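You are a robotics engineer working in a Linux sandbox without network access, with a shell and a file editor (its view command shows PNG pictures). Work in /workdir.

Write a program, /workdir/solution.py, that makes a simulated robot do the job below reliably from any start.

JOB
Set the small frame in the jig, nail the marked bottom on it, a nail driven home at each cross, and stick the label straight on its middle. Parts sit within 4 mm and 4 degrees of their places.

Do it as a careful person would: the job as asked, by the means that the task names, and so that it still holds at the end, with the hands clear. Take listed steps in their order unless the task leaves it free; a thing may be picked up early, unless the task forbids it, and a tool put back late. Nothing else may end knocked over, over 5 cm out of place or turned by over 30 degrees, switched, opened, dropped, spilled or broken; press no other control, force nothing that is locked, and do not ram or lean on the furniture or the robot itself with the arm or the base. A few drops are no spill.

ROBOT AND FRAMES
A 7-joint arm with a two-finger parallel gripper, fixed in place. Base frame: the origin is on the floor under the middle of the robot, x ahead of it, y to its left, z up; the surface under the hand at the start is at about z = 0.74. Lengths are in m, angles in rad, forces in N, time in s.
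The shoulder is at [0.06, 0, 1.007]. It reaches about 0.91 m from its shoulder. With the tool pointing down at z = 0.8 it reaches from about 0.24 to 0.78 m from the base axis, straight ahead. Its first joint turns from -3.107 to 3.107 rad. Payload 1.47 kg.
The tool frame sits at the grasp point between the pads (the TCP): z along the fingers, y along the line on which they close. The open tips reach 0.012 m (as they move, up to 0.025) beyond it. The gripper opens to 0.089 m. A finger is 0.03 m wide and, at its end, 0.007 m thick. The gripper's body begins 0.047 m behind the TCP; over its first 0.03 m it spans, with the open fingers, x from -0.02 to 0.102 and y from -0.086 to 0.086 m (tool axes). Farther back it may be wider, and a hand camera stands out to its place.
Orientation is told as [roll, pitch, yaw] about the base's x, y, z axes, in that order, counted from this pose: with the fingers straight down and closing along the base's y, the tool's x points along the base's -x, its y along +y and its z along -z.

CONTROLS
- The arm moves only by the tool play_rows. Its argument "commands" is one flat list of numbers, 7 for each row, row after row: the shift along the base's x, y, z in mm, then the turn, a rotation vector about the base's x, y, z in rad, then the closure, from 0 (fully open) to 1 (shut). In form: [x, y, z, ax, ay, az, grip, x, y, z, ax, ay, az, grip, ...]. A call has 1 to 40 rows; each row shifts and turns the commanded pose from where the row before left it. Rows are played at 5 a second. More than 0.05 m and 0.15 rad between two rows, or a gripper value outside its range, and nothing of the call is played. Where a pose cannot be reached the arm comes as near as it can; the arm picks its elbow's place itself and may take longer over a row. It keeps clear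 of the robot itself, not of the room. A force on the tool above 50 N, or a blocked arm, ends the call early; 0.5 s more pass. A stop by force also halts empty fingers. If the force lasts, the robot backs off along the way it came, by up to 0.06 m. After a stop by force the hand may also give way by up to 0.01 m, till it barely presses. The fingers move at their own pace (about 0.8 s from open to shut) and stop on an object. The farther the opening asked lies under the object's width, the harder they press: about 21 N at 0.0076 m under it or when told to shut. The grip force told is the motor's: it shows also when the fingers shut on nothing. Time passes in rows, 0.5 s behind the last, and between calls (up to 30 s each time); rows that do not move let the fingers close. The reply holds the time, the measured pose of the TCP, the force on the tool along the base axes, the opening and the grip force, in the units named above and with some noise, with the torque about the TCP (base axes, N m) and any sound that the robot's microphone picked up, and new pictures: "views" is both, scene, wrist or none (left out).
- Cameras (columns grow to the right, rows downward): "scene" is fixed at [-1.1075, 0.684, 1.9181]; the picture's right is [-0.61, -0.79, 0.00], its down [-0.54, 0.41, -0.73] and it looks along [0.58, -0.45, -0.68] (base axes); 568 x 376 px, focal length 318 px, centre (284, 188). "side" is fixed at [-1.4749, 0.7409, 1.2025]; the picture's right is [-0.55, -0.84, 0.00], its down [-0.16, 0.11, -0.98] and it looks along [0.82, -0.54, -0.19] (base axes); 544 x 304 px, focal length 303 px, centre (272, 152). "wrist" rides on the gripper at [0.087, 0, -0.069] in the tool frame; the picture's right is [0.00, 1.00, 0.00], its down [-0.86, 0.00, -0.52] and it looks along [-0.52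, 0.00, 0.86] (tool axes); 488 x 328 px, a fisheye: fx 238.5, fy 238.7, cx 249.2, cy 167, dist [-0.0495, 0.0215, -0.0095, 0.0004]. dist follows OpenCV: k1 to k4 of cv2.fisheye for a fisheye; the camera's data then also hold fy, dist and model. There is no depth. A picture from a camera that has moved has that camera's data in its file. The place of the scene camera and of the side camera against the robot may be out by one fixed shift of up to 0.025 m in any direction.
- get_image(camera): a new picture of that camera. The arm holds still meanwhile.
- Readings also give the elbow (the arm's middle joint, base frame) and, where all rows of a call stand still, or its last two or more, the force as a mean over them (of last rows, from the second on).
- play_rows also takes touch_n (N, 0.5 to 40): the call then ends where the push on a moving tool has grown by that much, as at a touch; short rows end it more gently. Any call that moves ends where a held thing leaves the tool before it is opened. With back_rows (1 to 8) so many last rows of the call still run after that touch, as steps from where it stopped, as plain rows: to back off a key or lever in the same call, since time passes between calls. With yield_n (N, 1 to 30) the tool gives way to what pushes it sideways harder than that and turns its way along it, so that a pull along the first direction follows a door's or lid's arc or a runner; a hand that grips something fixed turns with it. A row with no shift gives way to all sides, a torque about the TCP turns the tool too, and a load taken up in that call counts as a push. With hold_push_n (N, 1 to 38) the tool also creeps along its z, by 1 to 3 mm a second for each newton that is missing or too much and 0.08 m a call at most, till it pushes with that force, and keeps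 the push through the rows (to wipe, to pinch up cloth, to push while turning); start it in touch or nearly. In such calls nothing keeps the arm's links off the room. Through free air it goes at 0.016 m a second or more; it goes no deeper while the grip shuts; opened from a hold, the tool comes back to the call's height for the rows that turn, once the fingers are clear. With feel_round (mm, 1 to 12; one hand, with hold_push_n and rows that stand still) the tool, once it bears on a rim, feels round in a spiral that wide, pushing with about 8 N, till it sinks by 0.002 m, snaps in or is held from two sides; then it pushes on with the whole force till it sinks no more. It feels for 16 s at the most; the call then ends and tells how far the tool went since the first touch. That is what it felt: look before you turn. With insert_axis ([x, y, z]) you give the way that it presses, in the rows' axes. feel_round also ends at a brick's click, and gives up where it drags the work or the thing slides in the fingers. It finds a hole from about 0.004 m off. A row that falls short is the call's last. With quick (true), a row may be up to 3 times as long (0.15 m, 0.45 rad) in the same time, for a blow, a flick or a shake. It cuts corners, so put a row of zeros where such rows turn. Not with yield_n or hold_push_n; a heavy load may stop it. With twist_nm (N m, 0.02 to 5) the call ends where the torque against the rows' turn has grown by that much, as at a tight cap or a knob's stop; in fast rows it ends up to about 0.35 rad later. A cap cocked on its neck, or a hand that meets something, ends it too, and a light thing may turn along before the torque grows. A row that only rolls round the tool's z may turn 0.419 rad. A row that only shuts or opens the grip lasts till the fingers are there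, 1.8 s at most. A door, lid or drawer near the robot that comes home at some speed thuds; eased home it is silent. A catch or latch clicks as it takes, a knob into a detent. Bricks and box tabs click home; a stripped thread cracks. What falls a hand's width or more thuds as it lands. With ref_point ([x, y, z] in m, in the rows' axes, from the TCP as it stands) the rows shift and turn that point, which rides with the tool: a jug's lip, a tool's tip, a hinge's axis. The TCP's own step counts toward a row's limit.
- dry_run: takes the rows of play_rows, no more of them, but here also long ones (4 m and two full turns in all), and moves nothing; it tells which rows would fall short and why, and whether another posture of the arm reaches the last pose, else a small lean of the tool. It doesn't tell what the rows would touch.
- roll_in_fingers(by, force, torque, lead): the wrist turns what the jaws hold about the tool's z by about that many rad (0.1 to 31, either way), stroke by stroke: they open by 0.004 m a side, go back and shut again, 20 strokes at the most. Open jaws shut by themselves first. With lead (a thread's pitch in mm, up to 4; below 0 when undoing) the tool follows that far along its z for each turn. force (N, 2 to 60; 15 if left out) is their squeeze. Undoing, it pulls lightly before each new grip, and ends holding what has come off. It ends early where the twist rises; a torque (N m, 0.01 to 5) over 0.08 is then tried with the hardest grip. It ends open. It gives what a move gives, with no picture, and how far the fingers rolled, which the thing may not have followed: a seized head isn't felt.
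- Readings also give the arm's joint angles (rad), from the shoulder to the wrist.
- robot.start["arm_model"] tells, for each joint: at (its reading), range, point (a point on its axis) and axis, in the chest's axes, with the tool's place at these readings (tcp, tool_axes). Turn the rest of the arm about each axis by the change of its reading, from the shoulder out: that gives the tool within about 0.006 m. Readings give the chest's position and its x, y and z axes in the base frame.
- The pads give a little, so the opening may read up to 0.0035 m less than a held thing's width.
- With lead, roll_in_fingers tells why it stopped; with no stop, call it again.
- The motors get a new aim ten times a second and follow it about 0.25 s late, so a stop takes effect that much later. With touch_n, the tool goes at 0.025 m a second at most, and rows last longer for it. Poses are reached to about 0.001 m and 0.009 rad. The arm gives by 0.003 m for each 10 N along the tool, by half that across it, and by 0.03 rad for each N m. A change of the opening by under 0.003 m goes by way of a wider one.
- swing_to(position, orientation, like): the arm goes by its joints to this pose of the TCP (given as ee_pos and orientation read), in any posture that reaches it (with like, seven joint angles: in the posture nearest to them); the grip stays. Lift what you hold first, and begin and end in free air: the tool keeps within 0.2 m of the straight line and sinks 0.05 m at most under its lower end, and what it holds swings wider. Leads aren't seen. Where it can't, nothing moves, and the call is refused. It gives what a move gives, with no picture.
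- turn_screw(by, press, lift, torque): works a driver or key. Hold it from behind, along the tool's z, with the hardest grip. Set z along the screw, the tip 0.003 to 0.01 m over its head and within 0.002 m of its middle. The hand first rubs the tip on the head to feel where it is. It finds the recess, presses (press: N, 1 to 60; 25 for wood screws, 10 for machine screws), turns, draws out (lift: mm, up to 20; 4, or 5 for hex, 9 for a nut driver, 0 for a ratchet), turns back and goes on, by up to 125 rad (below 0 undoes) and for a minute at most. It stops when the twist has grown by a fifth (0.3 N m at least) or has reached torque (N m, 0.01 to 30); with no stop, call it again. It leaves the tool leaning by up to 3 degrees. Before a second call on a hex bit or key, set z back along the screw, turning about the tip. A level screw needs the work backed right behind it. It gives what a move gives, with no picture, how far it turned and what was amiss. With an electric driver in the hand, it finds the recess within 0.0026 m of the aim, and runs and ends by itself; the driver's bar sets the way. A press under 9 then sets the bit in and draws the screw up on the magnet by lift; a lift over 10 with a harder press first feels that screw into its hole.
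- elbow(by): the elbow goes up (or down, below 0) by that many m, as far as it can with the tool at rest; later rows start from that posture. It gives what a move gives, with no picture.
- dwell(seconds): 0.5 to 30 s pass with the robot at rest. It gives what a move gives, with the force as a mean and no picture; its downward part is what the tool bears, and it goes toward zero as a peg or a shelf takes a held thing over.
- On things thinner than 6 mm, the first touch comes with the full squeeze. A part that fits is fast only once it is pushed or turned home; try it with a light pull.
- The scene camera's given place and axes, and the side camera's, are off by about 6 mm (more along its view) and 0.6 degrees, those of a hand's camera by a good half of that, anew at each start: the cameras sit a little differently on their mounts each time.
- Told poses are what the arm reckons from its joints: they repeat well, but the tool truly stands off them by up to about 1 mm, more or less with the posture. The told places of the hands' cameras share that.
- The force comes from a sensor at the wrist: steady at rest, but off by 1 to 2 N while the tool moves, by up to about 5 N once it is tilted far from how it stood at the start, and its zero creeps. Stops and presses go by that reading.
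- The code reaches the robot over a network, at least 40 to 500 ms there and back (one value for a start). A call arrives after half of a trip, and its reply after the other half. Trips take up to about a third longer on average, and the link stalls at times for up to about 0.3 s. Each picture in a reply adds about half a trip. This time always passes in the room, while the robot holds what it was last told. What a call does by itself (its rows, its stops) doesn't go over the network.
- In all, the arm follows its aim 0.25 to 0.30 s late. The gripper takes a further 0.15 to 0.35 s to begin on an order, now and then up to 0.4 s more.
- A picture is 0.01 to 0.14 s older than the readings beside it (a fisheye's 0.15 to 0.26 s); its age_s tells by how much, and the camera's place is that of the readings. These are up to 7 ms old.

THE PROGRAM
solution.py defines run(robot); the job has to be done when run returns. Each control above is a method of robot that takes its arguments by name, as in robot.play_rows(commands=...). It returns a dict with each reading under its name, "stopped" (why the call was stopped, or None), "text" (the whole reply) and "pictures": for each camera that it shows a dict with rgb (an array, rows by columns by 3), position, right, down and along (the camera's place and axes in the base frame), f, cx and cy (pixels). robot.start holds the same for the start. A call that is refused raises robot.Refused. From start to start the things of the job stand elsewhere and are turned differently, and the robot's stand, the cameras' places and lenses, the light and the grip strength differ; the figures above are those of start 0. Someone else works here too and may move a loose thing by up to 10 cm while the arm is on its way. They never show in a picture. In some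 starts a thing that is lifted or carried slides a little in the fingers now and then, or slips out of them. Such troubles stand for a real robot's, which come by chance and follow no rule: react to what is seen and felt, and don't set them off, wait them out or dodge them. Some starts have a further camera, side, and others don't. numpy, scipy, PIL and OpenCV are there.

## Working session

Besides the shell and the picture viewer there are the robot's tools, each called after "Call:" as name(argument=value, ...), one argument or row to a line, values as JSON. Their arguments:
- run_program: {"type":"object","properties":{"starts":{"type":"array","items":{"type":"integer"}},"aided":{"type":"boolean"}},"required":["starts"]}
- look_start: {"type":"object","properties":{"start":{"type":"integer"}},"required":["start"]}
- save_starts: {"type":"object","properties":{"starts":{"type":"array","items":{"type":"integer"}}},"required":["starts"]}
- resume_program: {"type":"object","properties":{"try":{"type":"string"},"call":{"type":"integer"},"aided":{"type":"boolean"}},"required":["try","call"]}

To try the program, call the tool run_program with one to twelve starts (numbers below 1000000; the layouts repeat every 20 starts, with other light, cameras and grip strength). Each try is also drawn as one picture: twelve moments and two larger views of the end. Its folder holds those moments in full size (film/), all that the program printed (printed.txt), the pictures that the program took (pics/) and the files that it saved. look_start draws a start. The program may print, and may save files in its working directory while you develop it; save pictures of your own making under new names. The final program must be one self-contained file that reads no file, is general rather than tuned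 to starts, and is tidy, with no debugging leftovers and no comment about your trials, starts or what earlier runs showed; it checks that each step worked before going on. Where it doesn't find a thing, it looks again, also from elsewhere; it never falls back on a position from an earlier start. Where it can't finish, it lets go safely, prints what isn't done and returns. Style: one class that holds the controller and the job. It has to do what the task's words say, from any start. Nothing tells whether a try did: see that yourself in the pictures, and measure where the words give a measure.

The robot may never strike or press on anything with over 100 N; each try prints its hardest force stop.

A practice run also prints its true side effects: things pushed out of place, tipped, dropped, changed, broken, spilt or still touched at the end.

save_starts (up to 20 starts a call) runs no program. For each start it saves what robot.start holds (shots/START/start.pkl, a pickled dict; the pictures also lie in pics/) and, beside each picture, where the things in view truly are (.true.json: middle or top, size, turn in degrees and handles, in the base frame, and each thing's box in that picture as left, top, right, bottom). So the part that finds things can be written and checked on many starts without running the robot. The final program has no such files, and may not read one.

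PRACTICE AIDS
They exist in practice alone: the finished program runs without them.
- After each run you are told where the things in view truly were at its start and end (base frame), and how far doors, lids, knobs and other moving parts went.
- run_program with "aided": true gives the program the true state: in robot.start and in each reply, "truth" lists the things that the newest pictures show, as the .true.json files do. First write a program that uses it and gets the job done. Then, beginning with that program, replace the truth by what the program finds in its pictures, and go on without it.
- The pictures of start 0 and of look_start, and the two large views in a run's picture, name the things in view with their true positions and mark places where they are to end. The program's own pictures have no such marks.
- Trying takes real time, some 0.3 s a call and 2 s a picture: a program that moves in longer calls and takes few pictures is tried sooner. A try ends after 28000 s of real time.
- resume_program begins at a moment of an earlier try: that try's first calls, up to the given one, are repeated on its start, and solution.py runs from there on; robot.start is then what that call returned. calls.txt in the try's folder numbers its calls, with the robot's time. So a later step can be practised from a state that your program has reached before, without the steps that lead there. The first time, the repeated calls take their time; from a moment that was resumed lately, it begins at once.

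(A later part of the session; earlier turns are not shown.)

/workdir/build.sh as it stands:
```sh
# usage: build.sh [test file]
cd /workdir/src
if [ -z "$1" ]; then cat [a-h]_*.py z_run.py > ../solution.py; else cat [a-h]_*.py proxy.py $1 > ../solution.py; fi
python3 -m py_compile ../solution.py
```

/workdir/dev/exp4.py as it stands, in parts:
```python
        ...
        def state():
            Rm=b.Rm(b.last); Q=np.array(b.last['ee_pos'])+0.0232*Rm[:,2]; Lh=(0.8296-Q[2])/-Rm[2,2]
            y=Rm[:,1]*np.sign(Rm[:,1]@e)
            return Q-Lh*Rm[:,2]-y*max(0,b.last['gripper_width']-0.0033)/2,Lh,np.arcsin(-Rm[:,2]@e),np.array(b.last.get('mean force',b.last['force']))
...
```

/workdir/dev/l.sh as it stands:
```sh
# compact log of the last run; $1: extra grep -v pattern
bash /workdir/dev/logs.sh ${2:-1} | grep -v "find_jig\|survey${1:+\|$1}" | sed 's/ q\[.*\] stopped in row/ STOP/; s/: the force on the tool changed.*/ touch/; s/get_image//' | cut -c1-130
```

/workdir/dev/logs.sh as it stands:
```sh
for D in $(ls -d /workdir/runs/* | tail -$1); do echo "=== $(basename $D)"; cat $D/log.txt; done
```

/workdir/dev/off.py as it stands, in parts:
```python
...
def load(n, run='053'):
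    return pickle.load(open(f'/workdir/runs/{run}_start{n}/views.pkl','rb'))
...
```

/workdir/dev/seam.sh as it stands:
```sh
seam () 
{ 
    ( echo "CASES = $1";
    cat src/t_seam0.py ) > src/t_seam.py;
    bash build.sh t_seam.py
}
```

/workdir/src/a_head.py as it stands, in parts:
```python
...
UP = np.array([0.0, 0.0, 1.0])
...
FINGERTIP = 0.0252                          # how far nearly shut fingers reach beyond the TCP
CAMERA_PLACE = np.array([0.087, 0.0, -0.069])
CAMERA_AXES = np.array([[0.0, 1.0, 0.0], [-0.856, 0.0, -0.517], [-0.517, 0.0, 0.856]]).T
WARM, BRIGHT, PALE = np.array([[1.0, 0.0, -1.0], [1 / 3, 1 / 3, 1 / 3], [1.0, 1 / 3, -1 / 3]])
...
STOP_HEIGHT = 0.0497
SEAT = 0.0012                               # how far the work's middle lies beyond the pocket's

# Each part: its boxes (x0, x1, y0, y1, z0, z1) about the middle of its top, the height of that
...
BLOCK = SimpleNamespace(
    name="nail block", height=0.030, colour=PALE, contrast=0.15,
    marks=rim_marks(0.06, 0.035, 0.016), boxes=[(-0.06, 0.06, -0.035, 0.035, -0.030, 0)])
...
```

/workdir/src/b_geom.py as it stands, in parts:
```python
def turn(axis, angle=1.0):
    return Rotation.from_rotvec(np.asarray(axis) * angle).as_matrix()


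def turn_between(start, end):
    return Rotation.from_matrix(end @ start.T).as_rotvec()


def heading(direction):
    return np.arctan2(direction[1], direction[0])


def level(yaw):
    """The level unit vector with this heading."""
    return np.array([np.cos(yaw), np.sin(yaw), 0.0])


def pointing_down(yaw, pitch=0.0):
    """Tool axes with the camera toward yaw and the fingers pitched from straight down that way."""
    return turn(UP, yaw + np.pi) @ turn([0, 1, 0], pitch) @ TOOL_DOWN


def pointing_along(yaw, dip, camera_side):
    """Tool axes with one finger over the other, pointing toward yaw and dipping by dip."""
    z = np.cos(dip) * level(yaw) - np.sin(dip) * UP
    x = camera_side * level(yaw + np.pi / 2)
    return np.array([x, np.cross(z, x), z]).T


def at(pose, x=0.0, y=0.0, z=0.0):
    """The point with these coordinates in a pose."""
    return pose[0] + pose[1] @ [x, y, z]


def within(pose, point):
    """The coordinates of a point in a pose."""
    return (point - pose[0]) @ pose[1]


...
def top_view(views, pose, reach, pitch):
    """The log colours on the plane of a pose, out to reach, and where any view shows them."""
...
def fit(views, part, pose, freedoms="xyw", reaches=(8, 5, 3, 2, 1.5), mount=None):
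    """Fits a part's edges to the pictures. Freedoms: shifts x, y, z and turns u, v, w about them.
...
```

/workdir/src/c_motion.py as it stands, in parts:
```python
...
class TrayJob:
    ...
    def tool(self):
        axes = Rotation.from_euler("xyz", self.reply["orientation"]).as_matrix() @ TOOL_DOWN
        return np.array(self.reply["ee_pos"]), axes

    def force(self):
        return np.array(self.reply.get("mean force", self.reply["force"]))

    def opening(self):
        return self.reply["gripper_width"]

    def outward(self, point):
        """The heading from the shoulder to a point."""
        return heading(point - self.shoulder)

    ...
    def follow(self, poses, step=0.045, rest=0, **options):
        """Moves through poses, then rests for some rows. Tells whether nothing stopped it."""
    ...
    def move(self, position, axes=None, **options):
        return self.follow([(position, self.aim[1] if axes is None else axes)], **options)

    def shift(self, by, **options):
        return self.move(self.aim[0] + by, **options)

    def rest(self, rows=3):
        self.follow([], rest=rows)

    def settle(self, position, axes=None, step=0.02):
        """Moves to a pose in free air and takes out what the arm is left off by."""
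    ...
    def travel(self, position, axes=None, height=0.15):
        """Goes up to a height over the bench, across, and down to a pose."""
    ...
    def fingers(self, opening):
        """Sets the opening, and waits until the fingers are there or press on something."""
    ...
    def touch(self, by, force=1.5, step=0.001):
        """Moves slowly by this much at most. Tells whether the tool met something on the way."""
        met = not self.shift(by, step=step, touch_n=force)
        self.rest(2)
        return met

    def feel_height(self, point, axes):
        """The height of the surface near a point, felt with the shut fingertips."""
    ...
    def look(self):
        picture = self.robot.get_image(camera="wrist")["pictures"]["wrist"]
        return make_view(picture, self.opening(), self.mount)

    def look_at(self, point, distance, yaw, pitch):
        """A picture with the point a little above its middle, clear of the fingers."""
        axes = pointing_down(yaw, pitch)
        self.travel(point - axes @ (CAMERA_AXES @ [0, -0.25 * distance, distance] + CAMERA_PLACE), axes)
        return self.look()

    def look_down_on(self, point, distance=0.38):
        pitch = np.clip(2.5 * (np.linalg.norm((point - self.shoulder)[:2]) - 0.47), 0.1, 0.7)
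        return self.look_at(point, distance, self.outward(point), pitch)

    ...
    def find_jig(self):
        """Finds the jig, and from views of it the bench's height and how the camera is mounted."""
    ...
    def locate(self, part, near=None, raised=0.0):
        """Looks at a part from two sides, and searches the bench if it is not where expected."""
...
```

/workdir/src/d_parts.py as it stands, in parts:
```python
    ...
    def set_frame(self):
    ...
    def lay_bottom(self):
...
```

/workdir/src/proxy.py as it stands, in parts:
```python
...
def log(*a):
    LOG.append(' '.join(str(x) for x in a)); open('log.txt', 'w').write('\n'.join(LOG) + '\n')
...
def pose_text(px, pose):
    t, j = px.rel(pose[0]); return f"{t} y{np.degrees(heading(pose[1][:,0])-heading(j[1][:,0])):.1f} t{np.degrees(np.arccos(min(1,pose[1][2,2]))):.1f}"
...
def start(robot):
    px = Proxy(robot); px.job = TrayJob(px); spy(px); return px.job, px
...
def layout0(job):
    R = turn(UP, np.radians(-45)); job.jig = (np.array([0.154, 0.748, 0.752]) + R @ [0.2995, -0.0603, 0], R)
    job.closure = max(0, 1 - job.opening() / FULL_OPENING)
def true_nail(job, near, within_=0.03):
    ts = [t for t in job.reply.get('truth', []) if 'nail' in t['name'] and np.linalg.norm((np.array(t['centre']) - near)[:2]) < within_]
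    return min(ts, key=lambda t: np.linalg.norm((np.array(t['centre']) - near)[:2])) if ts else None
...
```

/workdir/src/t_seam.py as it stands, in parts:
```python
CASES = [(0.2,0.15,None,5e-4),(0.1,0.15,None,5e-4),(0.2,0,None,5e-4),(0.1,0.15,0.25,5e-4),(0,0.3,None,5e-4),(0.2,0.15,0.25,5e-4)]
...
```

```bash
cd /workdir; cat > src/t_ladder0.py <<'E'
def run(robot):
    job, px = start(robot); layout0(job); J = job.jig; out = []
    for n, ((i, j), (th, wide, Lend, speed)) in enumerate(zip([(0, -1), (1, -1), (-1, -1), (0, 1), (1, 1), (-1, 1)], CASES)):
        e = -J[1][:, 1]; yaw = heading(e); u = J[1][:, 0]
        L = 0.013; s = f"RES th{th} w{wide} L{Lend} v{speed}: "
        N = at(J, 0.2453 + 0.042 * i, -0.025 + 0.02 * j, 0.0346)
        C = at(J, 0.082 * i, 0.0012 + 0.054 * j, 0.052)
        rad = level(job.outward(C))
        R = pointing_along(yaw, np.pi / 2, -1); job.fingers(0.012); P = N - R[:, 2] * (FINGERTIP - L)
        job.travel(P + UP * 0.025, R, height=0.1); job.settle(P); job.fingers(0)
        job.shift(UP * 0.015, step=0.005); tip0 = np.array([0, 0, FINGERTIP - L + 0.0256])
        R = pointing_along(yaw, np.pi / 2 - th, -1); z = R[:, 2]
        P = C - R @ tip0
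        if not job.travel(P + UP * 0.01, R, height=0.12): out.append(s + 'lost'); continue
        job.settle(P + UP * 0.002); job.touch(-UP * 0.006, 1.5)
        def show(tag):
            job.follow([], rest=2, views='wrist'); t = true_nail(job, C); d = t and np.array(t['centre']) - C
            return f" |{tag} L{(0.0256 + (at(job.tool(), 0, 0, FINGERTIP) - C) @ z)*1e3:.1f} F{job.force()[2]:.0f} w{job.opening()*1e3:.0f} " + (f"({d@e*1e3:.0f},{d@u*1e3:.0f})t{t['tilt']} {(t['foot_top_z'][0]-0.804)*1e3:.0f}" if t else '')
        s += show('on'); base = job.tool()[0] + 0 * z; job.aim = job.tool()
        job.move(base, rest=1); job.fingers(wide); s += show('open')
        Lnow = 0.0256 + (at(job.tool(), 0, 0, FINGERTIP) - C) @ z
        target = job.tool()[0] - z * (Lnow - Lend)
        job.move(target, step=speed, rest=2); job.shift((target - job.tool()[0]) * 0.8); s += show('up')
        job.fingers(0); s += show('shut')
        xy = job.tool()[0]
        for k in range(5):
            d = xy - job.tool()[0]; job.shift(0.7 * (d - z * (d @ z)) + z * 0.002 - rad * 0.0005, rest=2)
        s += show('press'); out.append(s)
        job.aim = job.tool(); job.fingers(0.02); job.shift(UP * 0.04)
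    for o in out: log(o)
E
ladder(){ (echo "CASES = $1"; cat src/t_ladder0.py) > src/t_ladder.py; bash build.sh t_ladder.py; }; declare -f ladder >> dev/seam.sh
ladder "[(0.2,0.008,0.001,0.003),(0.3,0.008,0.001,0.003),(0.1,0.008,0.001,0.01),(0.2,0.012,0.001,0.01),(0.3,0.008,0.004,0.01),(0.2,0.008,0.004,0.001)]"
```

```text
(no output)
```

Call:
resume_program(
  try="026_start260",
  call=48,
  aided=true,
)

```text
start 260: the program ran to its end; ended at 313 s after 187 calls; force stops 0; side effects: none; picture: runs/069_start260/film.png
truly, at the start (base frame, m): small frame middle [0.034, 0.636, 0.763], turned -62.0 degrees; marked bottom middle [0.154, 0.748, 0.788], turned -45.0 degrees; paper label middle [0.655, 0.373, 0.816], turned -27.0 degrees; peen hammer middle [0.436, 0.17, 0.788], turned -45.0 degrees
truly, at the end (base frame, m): small frame middle [0.323, 0.494, 0.775], turned -45.0 degrees; marked bottom middle [0.319, 0.489, 0.801], turned -46.0 degrees; wire nail middle [0.239, 0.506, 0.805], turned 49.0 degrees; wire nail middle [0.314, 0.628, 0.753], turned -71.0 degrees; paper label middle [0.655, 0.373, 0.816], turned -27.0 degrees; leaflet middle [0.48, 0.782, 0.873], turned -48.0 degrees; peen hammer middle [0.436, 0.17, 0.788], turned -45.0 degrees; label feeder middle [0.679, 0.42, 0.777], turned -27.0 degrees
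```

```bash
cd /workdir; bash dev/logs.sh 1 | grep RES | cut -c5-330
```

```text
th0.2 w0.008 L0.001 v0.003:  |on L13.4 F-0 w3 (-3,0)t11 0 |open L13.4 F-0 w8 (-4,0)t17 0 |up L0.9 F-0 w8 (-4,0)t14 0 |shut L-0.3 F2 w0  |press L0.1 F12 w0 
th0.3 w0.008 L0.001 v0.003:  |on L12.8 F1 w3 (-4,0)t16 -1 |open L12.9 F0 w8 (-5,-0)t21 -1 |up L1.2 F0 w8 (-6,0)t21 -1 |shut L-0.4 F3 w0  |press L13.8 F0 w0 
th0.1 w0.008 L0.001 v0.01:  |on L17.5 F0 w3 (-2,1)t5 0 |open L17.5 F0 w8 (-3,1)t10 0 |up L1.2 F0 w8 (-3,14)t88 -2 |shut L1.1 F-0 w0  |press L11.1 F0 w0 
th0.2 w0.012 L0.001 v0.01:  |on L17.4 F-0 w3 (-4,0)t11 -3 |open L17.4 F0 w12 (-5,0)t18 -7 |up L1.0 F-0 w12 (-14,2)t90 -3 |shut L1.0 F-0 w0 (-14,2)t90 -3 |press L11.6 F-0 w0 (-14,2)t90 -3
th0.3 w0.008 L0.004 v0.01:  |on L17.2 F-0 w3 (-4,0)t16 -5 |open L17.2 F-0 w8 (-4,-0)t20 -7 |up L3.6 F-0 w8 (-7,2)t8 -8 |shut L3.6 F-0 w0  |press L14.4 F-0 w0 
th0.2 w0.008 L0.004 v0.001:  |on L12.6 F-0 w3 (-3,1)t11 0 |open L12.7 F-0 w8 (-4,0)t16 0 |up L3.7 F-0 w8 (-4,-0)t16 -1 |shut L3.7 F-0 w4 (-3,-0)t11 0 |press L6.7 F8 w3 (-3,-0)t13 -1
```

```bash
cd /workdir; cat >> src/proxy.py <<'E'
def keep(job):
    pickle.dump({k: v for k, v in vars(job).items() if k not in ('robot', 'reply')}, open('state.pkl', 'wb'))
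def restore(robot):
    import glob
    job, px = start(robot); here = job.tool()[0]
    for f in sorted(glob.glob('/workdir/runs/*/state.pkl'), reverse=True):
        s = pickle.load(open(f, 'rb'))
        if np.abs(np.array(s.pop('joints')) - robot.start['joint angles']).max() < 0.0015: vars(job).update(s); return job, px
    raise RuntimeError('no state')
E
sed -i "s/if k not in ('robot', 'reply')}, open/if k not in ('robot', 'reply')} | {'joints': job.reply['joint angles']}, open/" src/proxy.py
cat > src/t_parts.py <<'E'
def run(robot):
    job, px = start(robot)
    job.find_jig(); job.set_frame(); job.lay_bottom()
    block = job.locate(BLOCK); log('block', pose_text(px, block))
    views = [job.look_at(at(block, z=0.01), d, job.outward(block[0]) + a, p) for d, a, p in ((0.16, 0, 0.4), (0.17, -1.2, 0.1), (0.17, 1.2, 0.1))]
    pickle.dump((views, block, job.reply), open('blockviews.pkl', 'wb'))
    job.rest(2); keep(job)
E
bash build.sh t_parts.py
```

```text
(no output)
```

Call:
run_program(
  starts=[260,11,12,5],
  aided=true,
)

```text
start 260: the program ran to its end; ended at 195 s after 121 calls; force stops 0; side effects: none; picture: runs/070_start260/film.png
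truly, at the start (base frame, m): small frame middle [0.034, 0.636, 0.763], turned -62.0 degrees; marked bottom middle [0.154, 0.748, 0.788], turned -45.0 degrees; paper label middle [0.655, 0.373, 0.816], turned -27.0 degrees; peen hammer middle [0.436, 0.17, 0.788], turned -45.0 degrees
truly, at the end (base frame, m): small frame middle [0.324, 0.494, 0.775], turned -45.0 degrees; marked bottom middle [0.324, 0.494, 0.801], turned -45.0 degrees; paper label middle [0.655, 0.373, 0.816], turned -27.0 degrees; peen hammer middle [0.436, 0.17, 0.788], turned -45.0 degrees; label feeder middle [0.679, 0.42, 0.777], turned -27.0 degrees

start 11: the program ran to its end; ended at 261 s after 152 calls; force stops 0; side effects: none; picture: runs/070_start11/film.png
truly, at the start (base frame, m): small frame middle [0.352, 0.428, 0.763], turned 68.0 degrees; marked bottom middle [0.538, 0.42, 0.788], turned -90.0 degrees; paper label middle [0.599, -0.175, 0.816], turned -117.0 degrees; peen hammer middle [0.328, -0.188, 0.788], turned -90.0 degrees; label feeder middle [0.646, -0.199, 0.777], turned -117.0 degrees
truly, at the end (base frame, m): small frame middle [0.479, 0.121, 0.775], turned 90.0 degrees; marked bottom middle [0.479, 0.121, 0.801], turned -90.0 degrees; paper label middle [0.599, -0.175, 0.816], turned -117.0 degrees; peen hammer middle [0.328, -0.188, 0.788], turned -90.0 degrees; label feeder middle [0.646, -0.199, 0.777], turned -117.0 degrees

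start 12: the program ran to its end; ended at 221 s after 128 calls; force stops 0; side effects: none; picture: runs/070_start12/film.png
truly, at the start (base frame, m): small frame middle [0.187, 0.601, 0.763], turned 165.0 degrees; marked bottom middle [0.296, 0.748, 0.788], turned -45.0 degrees; paper label middle [0.751, 0.422, 0.816], turned -72.0 degrees
truly, at the end (base frame, m): small frame middle [0.466, 0.494, 0.775], turned 135.0 degrees; marked bottom middle [0.465, 0.494, 0.801], turned -45.0 degrees; paper label middle [0.751, 0.422, 0.816], turned -72.0 degrees; peen hammer middle [0.577, 0.17, 0.788], turned -45.0 degrees; label feeder middle [0.801, 0.438, 0.777], turned -72.0 degrees

start 5: the program ran to its end; ended at 236 s after 123 calls; force stops 0; side effects: none; picture: runs/070_start5/film.png
truly, at the start (base frame, m): small frame middle [0.042, 0.583, 0.763], turned 126.0 degrees; marked bottom middle [0.19, 0.713, 0.788], turned -45.0 degrees; paper label middle [0.673, 0.287, 0.816], turned -31.0 degrees; peen hammer middle [0.471, 0.134, 0.788], turned -45.0 degrees
truly, at the end (base frame, m): small frame middle [0.36, 0.459, 0.775], turned 135.0 degrees; marked bottom middle [0.36, 0.458, 0.801], turned -45.0 degrees; paper label middle [0.673, 0.287, 0.816], turned -31.0 degrees; peen hammer middle [0.471, 0.134, 0.788], turned -45.0 degrees; label feeder middle [0.7, 0.332, 0.777], turned -31.0 degrees; leaflet middle [0.568, 0.667, 0.873], turned -46.0 degrees
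```

```bash
cd /workdir; grep -v "find_jig\|survey" runs/070_start11/log.txt | sed 's/| label.*//; s/<set_frame//; s/<lay_bottom//; s/ q\[.*\] stopped in row/ STOP/; s/: the force on the tool changed.*/ touch/; s/get_image//' | cut -c1-125 | sed -n '17,62p'; cat > dev/blk.py <<'E'
import pickle,sys,glob
exec(open('/workdir/src/a_head.py').read()+open('/workdir/src/b_geom.py').read())
rows=[]
for f in sorted(glob.glob('/workdir/runs/070*/blockviews.pkl')):
    views,block,reply=pickle.load(open(f,'rb'))
    ims=[top_view([v],(at(block,z=0.0166),block[1]),0.065,0.0004)[0][60:-60] for v in views]
    rows.append(np.hstack([np.clip(np.exp(i)-12,0,255)[::-1] for i in ims]))
cv2.imwrite('/workdir/dev/o.png',np.vstack(rows)[...,::-1].astype(np.uint8))
E
python3 dev/blk.py
```

```text
32 take_frame t53 T(-244.3,-101.6,930.1) F(-0.3,0.2,0.0) w40.0 g0
33 take_frame t59 T(-328.1,-177.3,835.7) F(-0.3,0.1,-0.0) w40.0 g0
34 still_lies<take_frame   | frame(-307.8,-126.6,763.0) y158 t0 | bottom(-300.0,59.4,788.0) y0 t0 
   fit frame (-308.5,-125.7,785.0) y-21.8 t0.2 share 0.86 
35 take_frame t63 T(-329.0,-177.2,786.7) F(-0.1,0.2,0.0) w40.0 g0
36 take_frame t64 T(-329.1,-177.2,786.7) F(-0.0,0.2,0.1) w12.1 g28
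37 take_frame t65 T(-329.1,-177.2,786.7) F(-0.0,0.1,0.4) w12.1 g28
38 take_frame t67 T(-328.3,-177.3,862.9) F(-0.3,0.2,-1.5) w12.1 g28
39 take_frame t70 T(-130.2,-107.2,867.6) F(1.5,0.6,0.1) w0.0 g22 STOP 10: the held thing left the tool; the commanded pose is
40 set_frame t71 T(-133.1,-108.0,867.6) F(0.0,0.1,0.1) w30.1 g0
41 set_frame t72 T(-133.1,-108.0,867.6) F(0.0,0.0,0.1) w30.1 g0
42 set_frame t73 T(-132.8,-108.3,937.3) F(0.2,0.2,-0.1) w30.1 g0
43 set_frame t75 T(-132.7,-108.3,937.1) F(0.0,0.0,0.1) w0.0 g23
44 set_frame t76 T(-132.7,-108.3,937.1) F(-0.0,0.0,0.2) w0.0 g22
45 locate t82 T(-307.2,-192.3,931.3) F(-0.2,0.1,0.1) w0.0 g23
46 locate   | frame(-206.8,-116.4,770.0) y173 t4 | bottom(-300.0,59.4,788.0) y0 t0 
47 locate t84 T(-243.8,-102.2,930.0) F(-0.2,0.3,-0.0) w0.0 g22
48 locate   | frame(-206.8,-116.4,770.0) y173 t4 | bottom(-300.0,59.4,788.0) y0 t0 
   search frame None
   fit frame (-207.4,-117.3,789.2) y-7.5 t0.0 share 0.57 
   fit frame (243.5,-95.0,770.3) y89.4 t0.0 share 0.31 
   search frame (-207.4,-117.3,789.2) y-7.5 t0.0
55 locate t98 T(-218.8,-180.2,931.3) F(-0.1,-0.4,-0.2) w0.0 g23
56 locate   | frame(-206.8,-116.4,770.0) y173 t4 | bottom(-300.0,59.4,788.0) y0 t0 
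57 locate t100 T(-144.3,-100.9,931.2) F(0.2,0.4,0.0) w0.0 g22
58 locate   | frame(-206.8,-116.4,770.0) y173 t4 | bottom(-300.0,59.4,788.0) y0 t0 
   fit frame (-205.1,-116.2,792.7) y-5.8 t0.0 share 0.48 
   search frame (-205.1,-116.2,792.7) y-5.8 t0.0
   fit frame (-207.4,-117.0,792.4) y-6.6 t4.0 share 0.96 
59 take_frame t102 T(-144.4,-100.9,931.3) F(-0.1,0.1,0.0) w40.0 g0
60 take_frame t103 T(-144.4,-100.9,931.3) F(-0.1,0.1,0.0) w40.0 g0
61 take_frame t108 T(-214.3,-172.2,839.4) F(-0.2,-0.0,-0.3) w40.0 g0
62 still_lies<take_frame   | frame(-206.8,-116.4,770.0) y173 t4 | bottom(-300.0,59.4,788.0) y0 t0 
   fit frame (-207.5,-116.8,792.0) y-6.7 t4.0 share 0.88 
63 take_frame t112 T(-214.1,-171.9,790.0) F(-0.0,-0.0,0.2) w40.0 g0
64 take_frame t113 T(-214.1,-171.9,790.0) F(-0.0,-0.1,0.3) w12.1 g28
65 take_frame t114 T(-214.1,-171.9,790.0) F(0.0,-0.0,0.3) w12.1 g28
66 take_frame t116 T(-213.9,-172.3,862.9) F(-0.1,-0.3,-1.3) w12.1 g28
67 take_frame t119 T(-1.4,-61.8,869.9) F(0.4,0.0,-1.4) w12.1 g28
68 take_frame   | frame(-0.9,-7.1,846.0) y180 t0 | bottom(-300.0,59.4,788.0) y0 t0 
   fit frame (-0.6,-6.7,867.6) y0.2 t1.5 share 0.94 
   fit frame (-0.6,-6.7,867.6) y0.2 t1.5 share 0.94 
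   fit frame (-0.4,-6.5,864.5) y-0.0 t3.7 share 0.74 
   fit frame (-0.4,-6.5,864.5) y-0.0 t3.7 share 0.74 
69 lower_frame t120 T(-2.0,-61.8,867.8) F(0.1,-0.0,-1.5) w12.1 g28
70 lower_frame t122 T(-0.8,-60.9,867.1) F(-0.0,0.2,-1.2) w12.1 g28
```

View /workdir/dev/o.png

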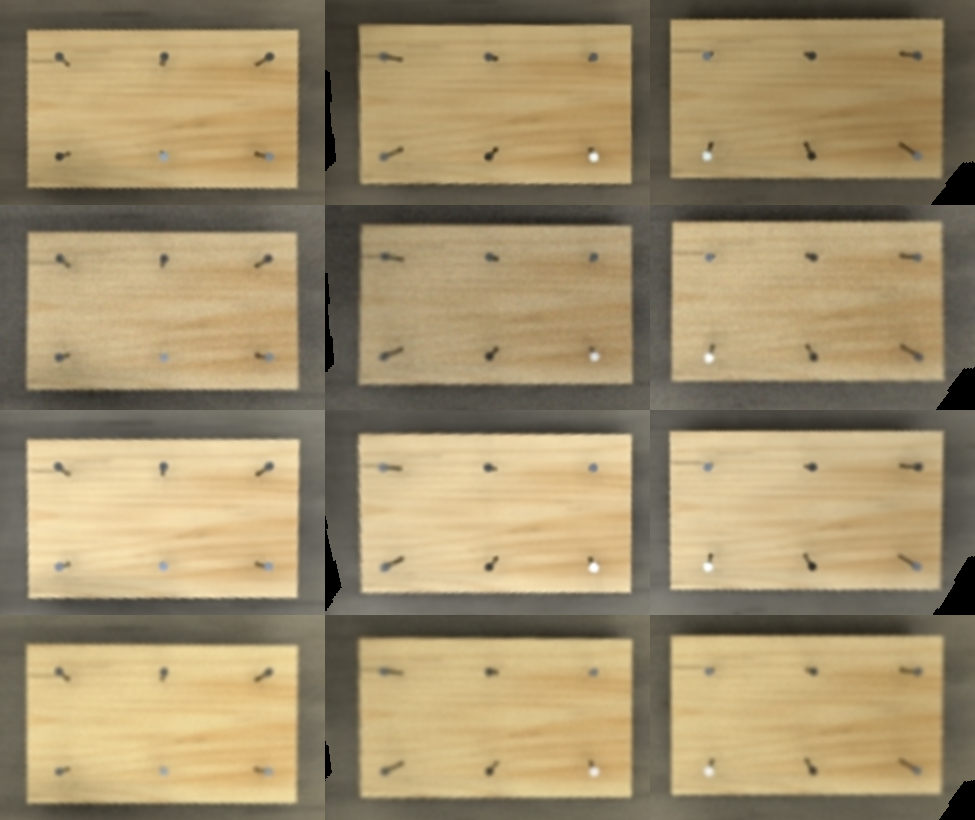

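```bash
cd /workdir; python3 - <<'E'
p='src/a_head.py'; s=open(p).read()
s=s.replace('''SEAT = 0.0012                               # how far the work's middle lies beyond the pocket's
''','''CROSSES = [(x, y) for y in (0.0545, -0.0545) for x in (-0.082, 0.0, 0.082)]
HOLES = [(x, y) for y in (0.02, -0.02) for x in (-0.042, 0.0, 0.042)]
NAIL_LENGTH = 0.0256
HOLE_DEPTH = 0.009
''')
s=s.replace('''CAMERA_PLACE =''','''STIFFNESS = 1450.0                          # N for each m that the arm is sent into a surface
SAG = 0.28                                  # how far it then slides outward, for each m
CAMERA_PLACE =''',1)
open(p,'w').write(s)
E
cat > src/e_nails.py <<'E'

    # The nails

    def nail_bottom(self):
        self.find_nails()
        for x, y in CROSSES:
            axes = pointing_down(heading(self.bottom[1][:, 0]))
            cross = at(self.bottom, x, y)
            self.fingers(0)
            cross[2] = self.feel_height(at(self.bottom, x, 0.9 * y), axes)
            lean = -np.sign(y) * self.bottom[1][:, 1]
            self.take_nail(axes)
            self.stand_nail(cross, axes, lean)
            self.start_nail(cross, axes)
            self.drive_home(cross, axes, lean)

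    def find_nails(self):
        """Finds the block, and for each nail in it the middle of its hole and its head."""
        block = self.locate(BLOCK)
        views = [self.look_at(at(block, z=0.01), 0.17, self.outward(block[0]) + side, 0.1)
                 for side in (-1.2, 1.2)]
        self.block = fit(views, BLOCK, block, "xyzw", (3, 2, 1.5))[0]
        self.nails = []
        for x, y in HOLES:
            plane = (at(self.block, x, y, NAIL_LENGTH - HOLE_DEPTH), self.block[1])
            maps = [top_view([view], plane, 0.007, 0.00025) for view in views]
            grey = np.min([np.median(colours @ WARM) - colours @ WARM for colours, _, _ in maps], axis=0)
            grey = cv2.GaussianBlur(grey, (0, 0), 2)
            if grey.max() > 0.12:
                head = np.average(maps[0][2], (0, 1), np.dstack([np.maximum(grey - 0.6 * grey.max(), 0)] * 3))
                self.nails.append((at(self.block, x, y, -HOLE_DEPTH / 2), head))

    def take_nail(self, axes):
        hole, head = self.nails.pop(0)
        pitch = (hole - head) @ axes[:, 0] / (head - hole)[2]
        axes = axes @ turn([0, 1, 0], pitch)
        position = hole + axes[:, 2] * (HOLE_DEPTH / 2 - 0.0035 - 0.015 * abs(pitch) - HOLE_DEPTH - FINGERTIP + 0.001)
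        self.fingers(0.012)
        self.travel(position + 0.025 * UP, axes, height=0.11)
        self.settle(position)
        self.fingers(0)
        self.shift(-0.015 * axes[:, 2], step=0.005)

    def fingertip(self):
        return at(self.tool(), z=FINGERTIP)

    def creep_to(self, point, axis):
        """Brings the fingertips to a point in free air, to a fraction of a millimetre along an axis."""
        for _ in range(12):
            miss = point - self.fingertip()
            if abs(miss @ axis) < 0.00045 and np.linalg.norm(miss) < 0.0012:
                return
            self.shift(np.clip(0.5 * miss, -0.0004, 0.0004), rest=2)

    def stand_nail(self, cross, axes, lean):
        """Leans the nail on one finger, with its point on the cross, and shuts the fingers over it."""
        slanted = turn(np.cross(UP, lean), 0.2) @ axes
        down = slanted[:, 2]
        self.travel(cross - (FINGERTIP + NAIL_LENGTH) * down, slanted, height=0.11)
        self.settle(cross - (FINGERTIP + NAIL_LENGTH) * down)
        self.zero = self.force()
        self.touch(0.02 * down)
        for depth in (0.001, 0.0003):
            self.fingers(0.008)
            tip = cross - (NAIL_LENGTH - depth) * down
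            self.aim = self.tool()
            self.move(tip - (FINGERTIP - 0.001) * down, step=0.003, rest=2)
            self.creep_to(tip, down)
            self.fingers(0)
            if self.opening() < 0.0015:
                return

    def bear(self, point, force):
        """One step toward pushing with this force, with the fingertips in line with a point."""
        down = self.aim[1][:, 2]
        miss = point - self.fingertip()
        more = (force + (self.force() - self.zero) @ down) / STIFFNESS
        by = 0.6 * (miss - down * (miss @ down)) + more * (down - SAG * level(self.outward(point)))
        return self.shift(by, step=0.002, rest=2)

    def start_nail(self, cross, axes):
        """Rights the nail under the fingertips and presses it in until it stands firmly."""
        self.bear(cross, 4)
        rotation = turn_between(self.aim[1], axes)
        self.follow([(cross + turn(rotation, k / 4) @ (self.aim[0] - cross), turn(rotation, k / 4) @ self.aim[1])
                     for k in range(1, 5)], rest=2)
        for force in [4, 6, 8, 10, 12, 14, 16, 18] + [20] * 12:
            self.bear(cross, force)
            if self.fingertip()[2] - cross[2] < NAIL_LENGTH - 0.005:
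                break
        self.bear(cross, 0)
        self.aim = self.tool()
        self.shift(0.004 * UP)

    def drive_home(self, cross, axes, lean):
        point = cross + 0.0035 * lean
        self.settle(np.r_[point[:2], self.aim[0][2]], axes)
        self.touch(-0.012 * UP)
        for force in [10, 20, 30] + [40] * 20:
            self.bear(point, force)
            if self.fingertip()[2] - cross[2] < 0.0004:
                break
        self.bear(point, 20)
        self.bear(point, 0)
        self.aim = self.tool()
        self.shift(0.03 * UP)
E
cat > src/t_nails.py <<'E'
def run(robot):
    job, px = restore(robot)
    def spy_on(name):
        f = getattr(job, name)
        def g(*a):
            r = f(*a); job.follow([], rest=2, views='wrist'); 
            if name == 'find_nails': log('RES', [np.round(within(job.block, h)[:2] * 1e3 - within(job.block, o)[:2] * 1e3, 1).tolist() for o, h in job.nails])
            return r
        setattr(job, name, g)
    for name in ('find_nails', 'take_nail', 'stand_nail', 'start_nail', 'drive_home'): spy_on(name)
    job.nail_bottom(); job.look_down_on(job.jig[0], 0.2)
E
bash build.sh t_nails.py; tail -1 runs/070_start*/calls.txt
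```

```text
tail: option used in invalid context -- 1
```

Call:
resume_program(
  try="070_start260",
  call=121,
  aided=true,
)

```text
start 260: the program crashed; ended at 650 s after 311 calls; force stops 1, the hardest at 50 N; side effects: none; picture: runs/071_start260/film.png
truly, at the start (base frame, m): small frame middle [0.034, 0.636, 0.763], turned -62.0 degrees; marked bottom middle [0.154, 0.748, 0.788], turned -45.0 degrees; paper label middle [0.655, 0.373, 0.816], turned -27.0 degrees; peen hammer middle [0.436, 0.17, 0.788], turned -45.0 degrees
truly, at the end (base frame, m): small frame middle [0.324, 0.494, 0.775], turned -45.0 degrees; marked bottom middle [0.324, 0.495, 0.801], turned -45.0 degrees; wire nail middle [0.465, 0.288, 0.774], turned -45.0 degrees; wire nail middle [0.325, 0.542, 0.805], turned 103.0 degrees; paper label middle [0.655, 0.373, 0.816], turned -27.0 degrees; peen hammer middle [0.436, 0.17, 0.788], turned -45.0 degrees; label feeder middle [0.679, 0.42, 0.777], turned -27.0 degrees; leaflet middle [0.48, 0.782, 0.873], turned -48.0 degrees
Traceback (most recent call last):
  File "solution.py", line 875, in run
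    job.nail_bottom(); job.look_down_on(job.jig[0], 0.2)
    ~~~~~~~~~~~~~~~^^
  File "solution.py", line 689, in nail_bottom
    self.take_nail(axes)
    ~~~~~~~~~~~~~~^^^^^^
  File "solution.py", line 870, in g
    r = f(*a); job.follow([], rest=2, views='wrist');
  File "solution.py", line 711, in take_nail
    hole, head = self.nails.pop(0)
                 ~~~~~~~~~~~~~~^^^
IndexError: pop from empty list
```

```bash
cd /workdir; bash dev/l.sh "locate\|fit \|search\|feel_h" | sed 's/<nail_bottom//; s/| .*//; s/<g / /; s/_nail//g' | head -90 | cut -c1-115
```

```text
=== 071_start260
5 finds t204 T(200.3,-33.4,875.1) F(-0.1,0.1,-0.1) w0.0 g17
6 finds   
7 finds t209 T(284.4,-46.3,874.7) F(0.1,0.1,-0.1) w0.0 g16
8 finds   
9 g t210 T(284.4,-46.3,874.8) F(-0.0,0.0,0.1) w0.0 g17
RES [[-0.4, -2.1], [-0.2, -2.1], [0.2, -1.5], [0.5, -2.0], [-0.1, -1.8]]
10 nail_bottom t211 T(284.3,-46.2,874.7) F(-0.1,-0.1,0.1) w0.0 g17
11 nail_bottom t212 T(284.4,-46.3,874.7) F(-0.0,-0.1,0.1) w0.0 g16
16 take t223 T(-82.0,49.6,849.0) F(-0.2,-0.1,-0.1) w12.1 g0
17 take t224 T(-82.0,49.6,848.9) F(-0.2,-0.1,-0.1) w12.1 g0
18 take t226 T(202.4,-4.7,822.7) F(0.1,0.1,-0.4) w12.1 g0
19 take t228 T(202.2,-4.8,797.9) F(0.1,-0.0,-0.3) w12.1 g0
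20 take t229 T(202.2,-4.7,797.9) F(-0.0,-0.3,-0.1) w3.1 g17
21 take t230 T(202.2,-4.7,797.9) F(-0.0,-0.3,-0.1) w3.1 g17
22 take t231 T(202.2,-4.9,812.7) F(-0.1,-0.3,-0.3) w3.1 g17
23 g t232 T(202.2,-4.9,812.4) F(-0.0,-0.1,-0.1) w3.1 g17 n(204.1,-5.5,789.0)t0z0.776
24 stand t235 T(-81.7,44.8,853.3) F(-0.3,0.2,-0.1) w3.1 g17 n(-80.8,49.3,830.0)t11z0.817
25 stand t236 T(-81.6,44.7,853.3) F(-0.2,-0.0,-0.1) w3.1 g17 n(-80.8,49.3,830.0)t11z0.817
26 touch<stand t240 T(-81.8,47.8,840.2) F(-0.4,0.4,0.4) w3.1 g17 STOP 17 touch
27 touch<stand t241 T(-81.7,47.7,840.2) F(-0.2,0.2,0.3) w3.1 g17 n(-80.1,51.4,817.0)t11z0.804
28 stand t243 T(-81.7,47.7,840.1) F(-0.2,0.0,-0.0) w8.2 g0 n(-80.1,50.0,817.0)t16z0.803
29 stand t244 T(-81.7,47.7,840.2) F(-0.2,0.0,-0.1) w8.2 g0 n(-80.1,50.0,817.0)t16z0.803
30 stand t245 T(-81.6,45.7,851.3) F(-0.1,-0.1,-0.1) w8.2 g0 n(-68.8,50.0,805.0)t88z0.802
31 creep_to<stand t247 T(-81.7,44.6,852.0) F(-0.1,-0.0,0.0) w8.2 g0 n(-68.8,50.0,805.0)t88z0.802
32 creep_to<stand t248 T(-81.6,44.7,852.0) F(-0.1,0.0,-0.1) w8.2 g0 n(-68.8,50.0,805.0)t88z0.802
33 creep_to<stand t249 T(-81.4,45.8,851.9) F(-0.0,-0.1,-0.1) w8.2 g0 n(-68.8,50.0,805.0)t88z0.802
34 creep_to<stand t250 T(-81.7,45.6,852.9) F(0.1,-0.1,-0.1) w8.2 g0 n(-68.8,50.0,805.0)t88z0.802
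35 stand t251 T(-81.7,45.6,852.9) F(0.1,-0.1,-0.1) w0.0 g16 n(-68.8,50.0,805.0)t88z0.802
36 stand t252 T(-81.7,45.6,852.9) F(0.1,-0.1,-0.1) w0.0 g16 n(-68.8,50.0,805.0)t88z0.802
37 g t253 T(-81.7,45.6,852.9) F(0.1,-0.1,-0.1) w0.0 g16 n(-68.8,50.0,805.0)t88z0.802
38 bear<start t255 T(-81.7,44.4,849.5) F(0.0,-0.3,-0.1) w0.0 g16 n(-68.8,50.0,805.0)t88z0.802
39 start t256 T(-81.9,54.5,850.9) F(-0.3,-0.2,-0.1) w0.0 g16 n(-68.8,50.0,805.0)t88z0.802
40 bear<start t258 T(-81.6,53.8,848.3) F(-0.0,-0.2,-0.1) w0.0 g16 n(-68.8,50.0,805.0)t88z0.802
41 bear<start t259 T(-81.5,55.2,848.1) F(-0.1,-0.2,-0.2) w0.0 g16 n(-68.8,50.0,805.0)t88z0.802
42 start t260 T(-81.5,54.8,852.3) F(-0.1,-0.1,-0.2) w0.0 g17 n(-68.8,50.0,805.0)t88z0.802
43 g t261 T(-81.5,54.8,852.0) F(-0.1,-0.2,-0.3) w0.0 g16 n(-68.8,50.0,805.0)t88z0.802
44 drive_home t262 T(-81.9,51.1,852.6) F(-0.1,-0.1,-0.1) w0.0 g16 n(-68.8,50.0,805.0)t88z0.802
45 touch<drive_home t265 T(-81.8,51.4,840.5) F(0.1,-0.4,-0.1) w0.0 g16 n(-68.8,50.0,805.0)t88z0.802
46 touch<drive_home t266 T(-82.0,51.6,841.0) F(-0.0,-0.3,-0.1) w0.0 g16 n(-68.8,50.0,805.0)t88z0.802
47 bear<drive_home t268 T(-81.1,49.7,834.0) F(-0.1,-0.3,-0.0) w0.0 g16 n(-68.8,50.0,805.0)t88z0.802
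48 bear<drive_home t270 T(-80.7,49.9,830.5) F(0.5,-0.7,11.9) w0.0 g14 n(-68.8,51.4,805.0)t88z0.803
49 bear<drive_home t273 T(-80.7,50.9,830.1) F(1.8,-2.7,27.3) w0.0 g14 n(-68.1,52.1,805.0)t87z0.802
50 bear<drive_home t275 T(-81.1,51.9,829.8) F(3.7,-4.0,37.1) w0.0 g14 n(-68.8,52.8,805.0)t87z0.802
51 bear<drive_home t276 T(-81.2,52.0,829.7) F(3.7,-2.4,38.9) w0.0 g14 n(-69.5,53.5,805.0)t88z0.802
52 bear<drive_home t277 T(-81.4,51.9,829.7) F(3.4,-0.8,39.3) w0.0 g14 n(-69.5,53.5,805.0)t88z0.802
53 bear<drive_home t278 T(-81.5,51.7,829.7) F(3.0,0.9,38.7) w0.0 g14 n(-69.5,53.5,805.0)t88z0.802
54 bear<drive_home t280 T(-81.5,51.4,829.7) F(3.1,1.5,39.4) w0.0 g14 n(-69.5,53.5,805.0)t88z0.802
55 bear<drive_home t281 T(-81.7,51.2,829.7) F(3.1,1.4,39.5) w0.0 g14 n(-69.5,53.5,805.0)t88z0.802
56 bear<drive_home t282 T(-82.1,50.6,829.7) F(3.0,2.2,39.4) w0.0 g14 n(-70.2,52.8,805.0)t87z0.802
57 bear<drive_home t283 T(-82.2,50.6,829.7) F(3.5,0.7,40.8) w0.0 g14 n(-70.2,52.8,805.0)t87z0.802
58 bear<drive_home t284 T(-82.4,50.4,829.7) F(3.2,1.6,39.6) w0.0 g14 n(-70.2,52.8,805.0)t88z0.802
59 bear<drive_home t285 T(-82.4,50.3,829.7) F(2.2,2.2,39.2) w0.0 g14 n(-70.2,52.8,805.0)t88z0.802
60 bear<drive_home t287 T(-83.3,50.5,830.8) F(2.5,1.4,40.7) w0.0 g14 STOP 3: the arm was blocked; the commanded pos
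61 bear<drive_home t288 T(-83.0,50.5,830.9) F(-1.0,-0.1,2.1) w0.0 g14 n(-70.2,52.8,805.0)t88z0.802
62 bear<drive_home t292 T(-82.2,51.7,829.9) F(-0.7,-4.2,32.7) w0.0 g14 n(-69.5,53.5,805.0)t88z0.802
63 bear<drive_home t294 T(-82.1,51.6,829.8) F(-1.5,-2.3,37.4) w0.0 g14 n(-70.2,54.2,805.0)t88z0.802
64 bear<drive_home t295 T(-82.1,51.6,829.8) F(-1.6,-1.1,38.1) w0.0 g14 n(-70.2,54.2,805.0)t88z0.802
65 bear<drive_home t296 T(-82.1,50.4,829.8) F(-2.8,0.4,39.8) w0.0 g14 n(-69.5,53.5,805.0)t88z0.802
66 bear<drive_home t298 T(-82.0,50.2,829.7) F(-2.9,2.0,39.6) w0.0 g14 n(-69.5,53.5,805.0)t88z0.802
67 bear<drive_home t299 T(-81.9,50.0,829.7) F(-3.0,2.0,39.7) w0.0 g14 n(-70.2,52.8,805.0)t88z0.802
68 bear<drive_home t300 T(-81.8,49.3,829.5) F(-2.7,2.2,40.8) w0.0 g14 n(-69.5,52.1,805.0)t88z0.802
69 bear<drive_home t301 T(-81.7,49.2,829.5) F(-2.8,2.1,39.8) w0.0 g14 n(-69.5,52.1,805.0)t88z0.802
70 bear<drive_home t303 T(-81.8,47.2,829.8) F(-2.8,2.4,24.9) w0.0 g14 n(-69.5,50.7,805.0)t88z0.802
71 bear<drive_home t306 T(-81.7,44.9,830.3) F(-2.6,0.9,7.4) w0.0 g16 n(-68.8,48.6,805.0)t88z0.802
72 drive_home t307 T(-80.1,43.0,854.9) F(-0.2,-0.4,0.2) w0.0 g16 n(-69.5,47.9,805.0)t88z0.803
73 g t308 T(-79.4,42.9,854.7) F(-0.4,-0.1,-0.1) w0.0 g16 n(-69.5,47.9,805.0)t88z0.803
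74 nail_bottom t309 T(-79.4,42.9,854.8) F(-0.3,-0.1,-0.1) w0.0 g16 n(-69.5,47.9,805.0)t88z0.803
75 nail_bottom t310 T(-79.4,42.9,854.8) F(-0.3,0.0,-0.1) w0.0 g16 n(-69.5,47.9,805.0)t88z0.803
80 take t317 T(-0.1,50.6,849.3) F(-0.4,-0.1,-0.3) w12.1 g0
81 take t318 T(-0.1,50.6,849.4) F(-0.5,-0.1,-0.2) w12.1 g0
82 take t321 T(245.2,-5.0,821.4) F(-0.6,0.2,-0.7) w12.1 g0
83 take t322 T(244.9,-6.0,796.6) F(-0.4,-0.0,-0.3) w12.1 g0
84 take t323 T(245.2,-4.5,796.7) F(-0.5,-0.1,-0.3) w12.1 g0
85 take t324 T(245.4,-4.5,796.7) F(-0.4,-0.1,-0.2) w3.1 g17
86 take t325 T(245.4,-4.5,796.7) F(-0.4,-0.1,-0.3) w3.1 g17
87 take t327 T(245.0,-4.3,812.1) F(-0.6,-0.3,-0.4) w3.1 g16
88 g t328 T(245.0,-4.3,811.7) F(-0.6,-0.2,-0.4) w3.1 g17 n(245.8,-4.9,789.0)t1z0.776
89 stand t330 T(-0.1,45.8,853.9) F(-0.7,0.1,-0.3) w3.1 g17 n(0.5,49.9,832.0)t11z0.818
90 stand t332 T(-0.0,45.7,853.8) F(-0.5,-0.2,-0.4) w3.1 g17 n(0.5,49.9,831.0)t11z0.818
91 touch<stand t336 T(0.3,48.0,839.3) F(-0.6,-0.1,0.0) w3.1 g17 STOP 19 touch
92 touch<stand t337 T(0.3,48.0,839.3) F(-0.4,-0.2,0.0) w3.1 g17 n(1.2,52.0,817.0)t11z0.804
93 stand t338 T(0.3,48.0,839.3) F(-0.4,-0.2,-0.2) w8.2 g0 n(1.2,50.6,817.0)t16z0.804
94 stand t339 T(0.3,48.0,839.3) F(-0.5,-0.2,-0.2) w8.2 g0 n(1.2,50.6,817.0)t16z0.804
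95 stand t341 T(0.2,45.5,851.2) F(-0.4,-0.2,-0.2) w8.2 g0 n(12.5,49.2,805.0)t88z0.803
96 creep_to<stand t342 T(0.1,45.5,852.2) F(-0.3,-0.0,-0.3) w8.2 g0 n(12.5,49.2,805.0)t88z0.803
97 creep_to<stand t343 T(0.1,45.5,852.2) F(-0.3,-0.0,-0.3) w8.2 g0 n(12.5,49.2,805.0)t88z0.803
98 creep_to<stand t345 T(0.1,45.5,852.2) F(-0.3,-0.0,-0.3) w8.2 g0 n(12.5,49.2,805.0)t88z0.803
99 creep_to<stand t346 T(0.1,45.5,852.2) F(-0.3,-0.1,-0.3) w8.2 g0 n(12.5,49.2,805.0)t88z0.803
100 creep_to<stand t347 T(0.1,44.4,852.9) F(-0.4,-0.1,-0.3) w8.2 g0 n(12.5,49.2,805.0)t88z0.803
```

```bash
cd /workdir; grep " g t" runs/071*/log.txt | cut -c1-120 | awk 'NR>5'; grep -c . runs/071*/log.txt; grep "nail" runs/068*/log.txt | tail -0; tail -12 runs/068*/log.txt | head -6 | cut -c1-120
```

```text
320
216  t350 T(-80.2,62.8,831.8) F(-0.8,-2.4,10.6) w3.1 g17
217  t351 T(-80.3,62.7,831.7) F(-0.8,-2.4,10.4) w3.1 g16
218  t352 T(-80.3,62.7,831.6) F(-0.9,-2.4,10.3) w3.1 g17 n(-81.7,58.9,813.0)t13z0.8
219  t354 T(-80.4,62.4,832.3) F(-0.4,-0.8,1.1) w19.5 g0 n(-81.7,58.9,813.0)t14z0.8
220  t355 T(-80.4,62.4,832.3) F(-0.7,-1.2,1.6) w19.5 g0 n(-81.7,58.9,813.0)t14z0.8
221  t356 T(-77.6,62.7,864.3) F(-0.5,0.2,0.0) w19.9 g0 n(-81.7,58.9,813.0)t14z0.8
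```

```bash
cd /workdir; grep -B1 "^[0-9]* g<" runs/071*/log.txt | grep -v "^--" | grep " g<" | sed 's/<nail_bottom//' | cut -c1-110 | awk 'NR>7'
```

```text
109 g t358 T(1.0,54.6,852.4) F(-0.5,-0.1,-0.2) w0.0 g17 n(12.5,49.2,805.0)t88z0.803
139 g t401 T(2.0,46.1,856.4) F(-0.6,-0.1,-0.3) w0.0 g16 n(9.0,44.2,805.0)t88z0.803
153 g t419 T(287.8,-5.7,811.4) F(-0.5,-0.0,-0.3) w3.1 g17 n(287.5,-5.7,789.0)t1z0.776
165 g t438 T(82.2,45.8,852.7) F(-0.3,-0.1,-0.2) w0.0 g17
171 g t445 T(82.2,55.0,851.8) F(-0.3,0.1,-0.3) w0.0 g16
201 g t489 T(84.0,46.6,856.5) F(-0.4,0.2,-0.3) w0.0 g16
215 g t508 T(204.1,-43.9,814.4) F(-0.3,0.3,-0.5) w3.1 g17 n(203.3,-44.4,789.0)t1z0.776
227 g t526 T(-81.8,-44.0,852.2) F(-0.5,0.1,-0.5) w0.0 g16
233 g t534 T(-81.5,-54.0,851.0) F(-0.5,0.0,-0.6) w0.0 g16
263 g t579 T(-80.4,-59.9,857.2) F(-0.6,0.2,-0.3) w0.0 g16
277 g t598 T(288.0,-44.1,813.3) F(-0.6,0.2,-0.5) w3.1 g17 n(287.4,-45.3,789.0)t0z0.776
288 g t615 T(0.6,-43.5,852.5) F(-0.8,0.3,-0.5) w0.0 g17
294 g t622 T(1.1,-53.8,851.4) F(-0.7,0.3,-0.5) w0.0 g17
305 g t642 T(-1.3,-49.8,861.9) F(-0.7,0.3,-0.6) w0.0 g16
```

```bash
cd /workdir; cat > src/t_ladder0.py <<'E'
def run(robot):
    job, px = restore(robot); out = []; B = job.bottom; u, v = B[1][:, 0], B[1][:, 1]
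    blk = (at(job.jig, 0.2453, -0.025, 0.018), job.jig[1])
    for (x, y), (hx, hy), (th, wide, side, pit, step) in zip(CROSSES, HOLES, CASES):
        C = at(B, x, y * 0.9); C[2] = 0.804; A = pointing_down(heading(side * u)); lean = -np.sign(y) * v
        job.nails = [(at(blk, hx, hy, -0.0045), at(blk, hx, hy, 0.0166))]; job.take_nail(A)
        R = turn(np.cross(UP, lean), th) @ A @ turn([0, 1, 0], pit); z = R[:, 2]; s = f"RES th{th} w{wide} side{side} pit{pit}:"
        if not job.travel(C - z * (FINGERTIP + 0.018), R, height=0.11): out.append(s + 'lost'); continue
        job.follow([], rest=2, views='wrist'); job.touch(0.012 * z, 1.0)
        def show():
            t = true_nail(job, C); d = t and np.array(t['centre']) - C
            return f" L{(0.0256 + (job.fingertip() - C) @ z)*1e3:.0f}" + (f"({d@lean*1e3:.0f},{d@u*1e3:.1f})t{t['tilt']}" if t else '')
        s += show(); job.fingers(wide); s += show(); job.aim = job.tool()
        while 0.0256 + (job.fingertip() - C) @ z > 0.0045:
            job.shift(-z * 0.0025, step=step, rest=1); s += show()
        job.fingers(0); s += ' shut' + show(); out.append(s)
        job.fingers(0.02); job.shift(UP * 0.04)
    for o in out: log(o)
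E
. dev/seam.sh; ladder "[(0.2,0.008,1,0,0.003),(0.2,0.008,-1,0,0.003),(0.35,0.008,1,0,0.003),(0.5,0.008,1,0,0.003),(0.5,0.008,1,0.035,0.003),(0.35,0.008,1,0.035,0.0005)]"
```

```text
(no output)
```

Call:
resume_program(
  try="070_start260",
  call=121,
  aided=true,
)

```text
start 260: the program crashed; ended at 238 s after 27 calls; force stops 0; side effects: none; picture: runs/072_start260/film.png
truly, at the start (base frame, m): small frame middle [0.034, 0.636, 0.763], turned -62.0 degrees; marked bottom middle [0.154, 0.748, 0.788], turned -45.0 degrees; paper label middle [0.655, 0.373, 0.816], turned -27.0 degrees; peen hammer middle [0.436, 0.17, 0.788], turned -45.0 degrees
truly, at the end (base frame, m): small frame middle [0.324, 0.494, 0.775], turned -45.0 degrees; marked bottom middle [0.324, 0.494, 0.801], turned -45.0 degrees; wire nail middle [0.435, 0.318, 0.774], turned -45.0 degrees; wire nail middle [0.465, 0.288, 0.774], turned -45.0 degrees; wire nail middle [0.495, 0.258, 0.774], turned -45.0 degrees; wire nail middle [0.493, 0.316, 0.774], turned -45.0 degrees; paper label middle [0.655, 0.373, 0.816], turned -27.0 degrees; peen hammer middle [0.436, 0.17, 0.788], turned -45.0 degrees; label feeder middle [0.679, 0.42, 0.777], turned -27.0 degrees; leaflet middle [0.48, 0.782, 0.873], turned -48.0 degrees
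Traceback (most recent call last):
  File "solution.py", line 871, in run
    job.nails = [(at(blk, hx, hy, -0.0045), at(blk, hx, hy, 0.0166))]; job.take_nail(A)
                                                                       ~~~~~~~~~~~~~^^^
  File "solution.py", line 717, in take_nail
    self.settle(position)
    ~~~~~~~~~~~^^^^^^^^^^
  File "solution.py", line 371, in settle
    raise Trouble("the arm does not reach where it has to go")
<run_path>.Trouble: the arm does not reach where it has to go
```

```bash
cd /workdir; bash dev/logs.sh 1 | grep RES | cut -c5-330
```

```text
(no output)
```

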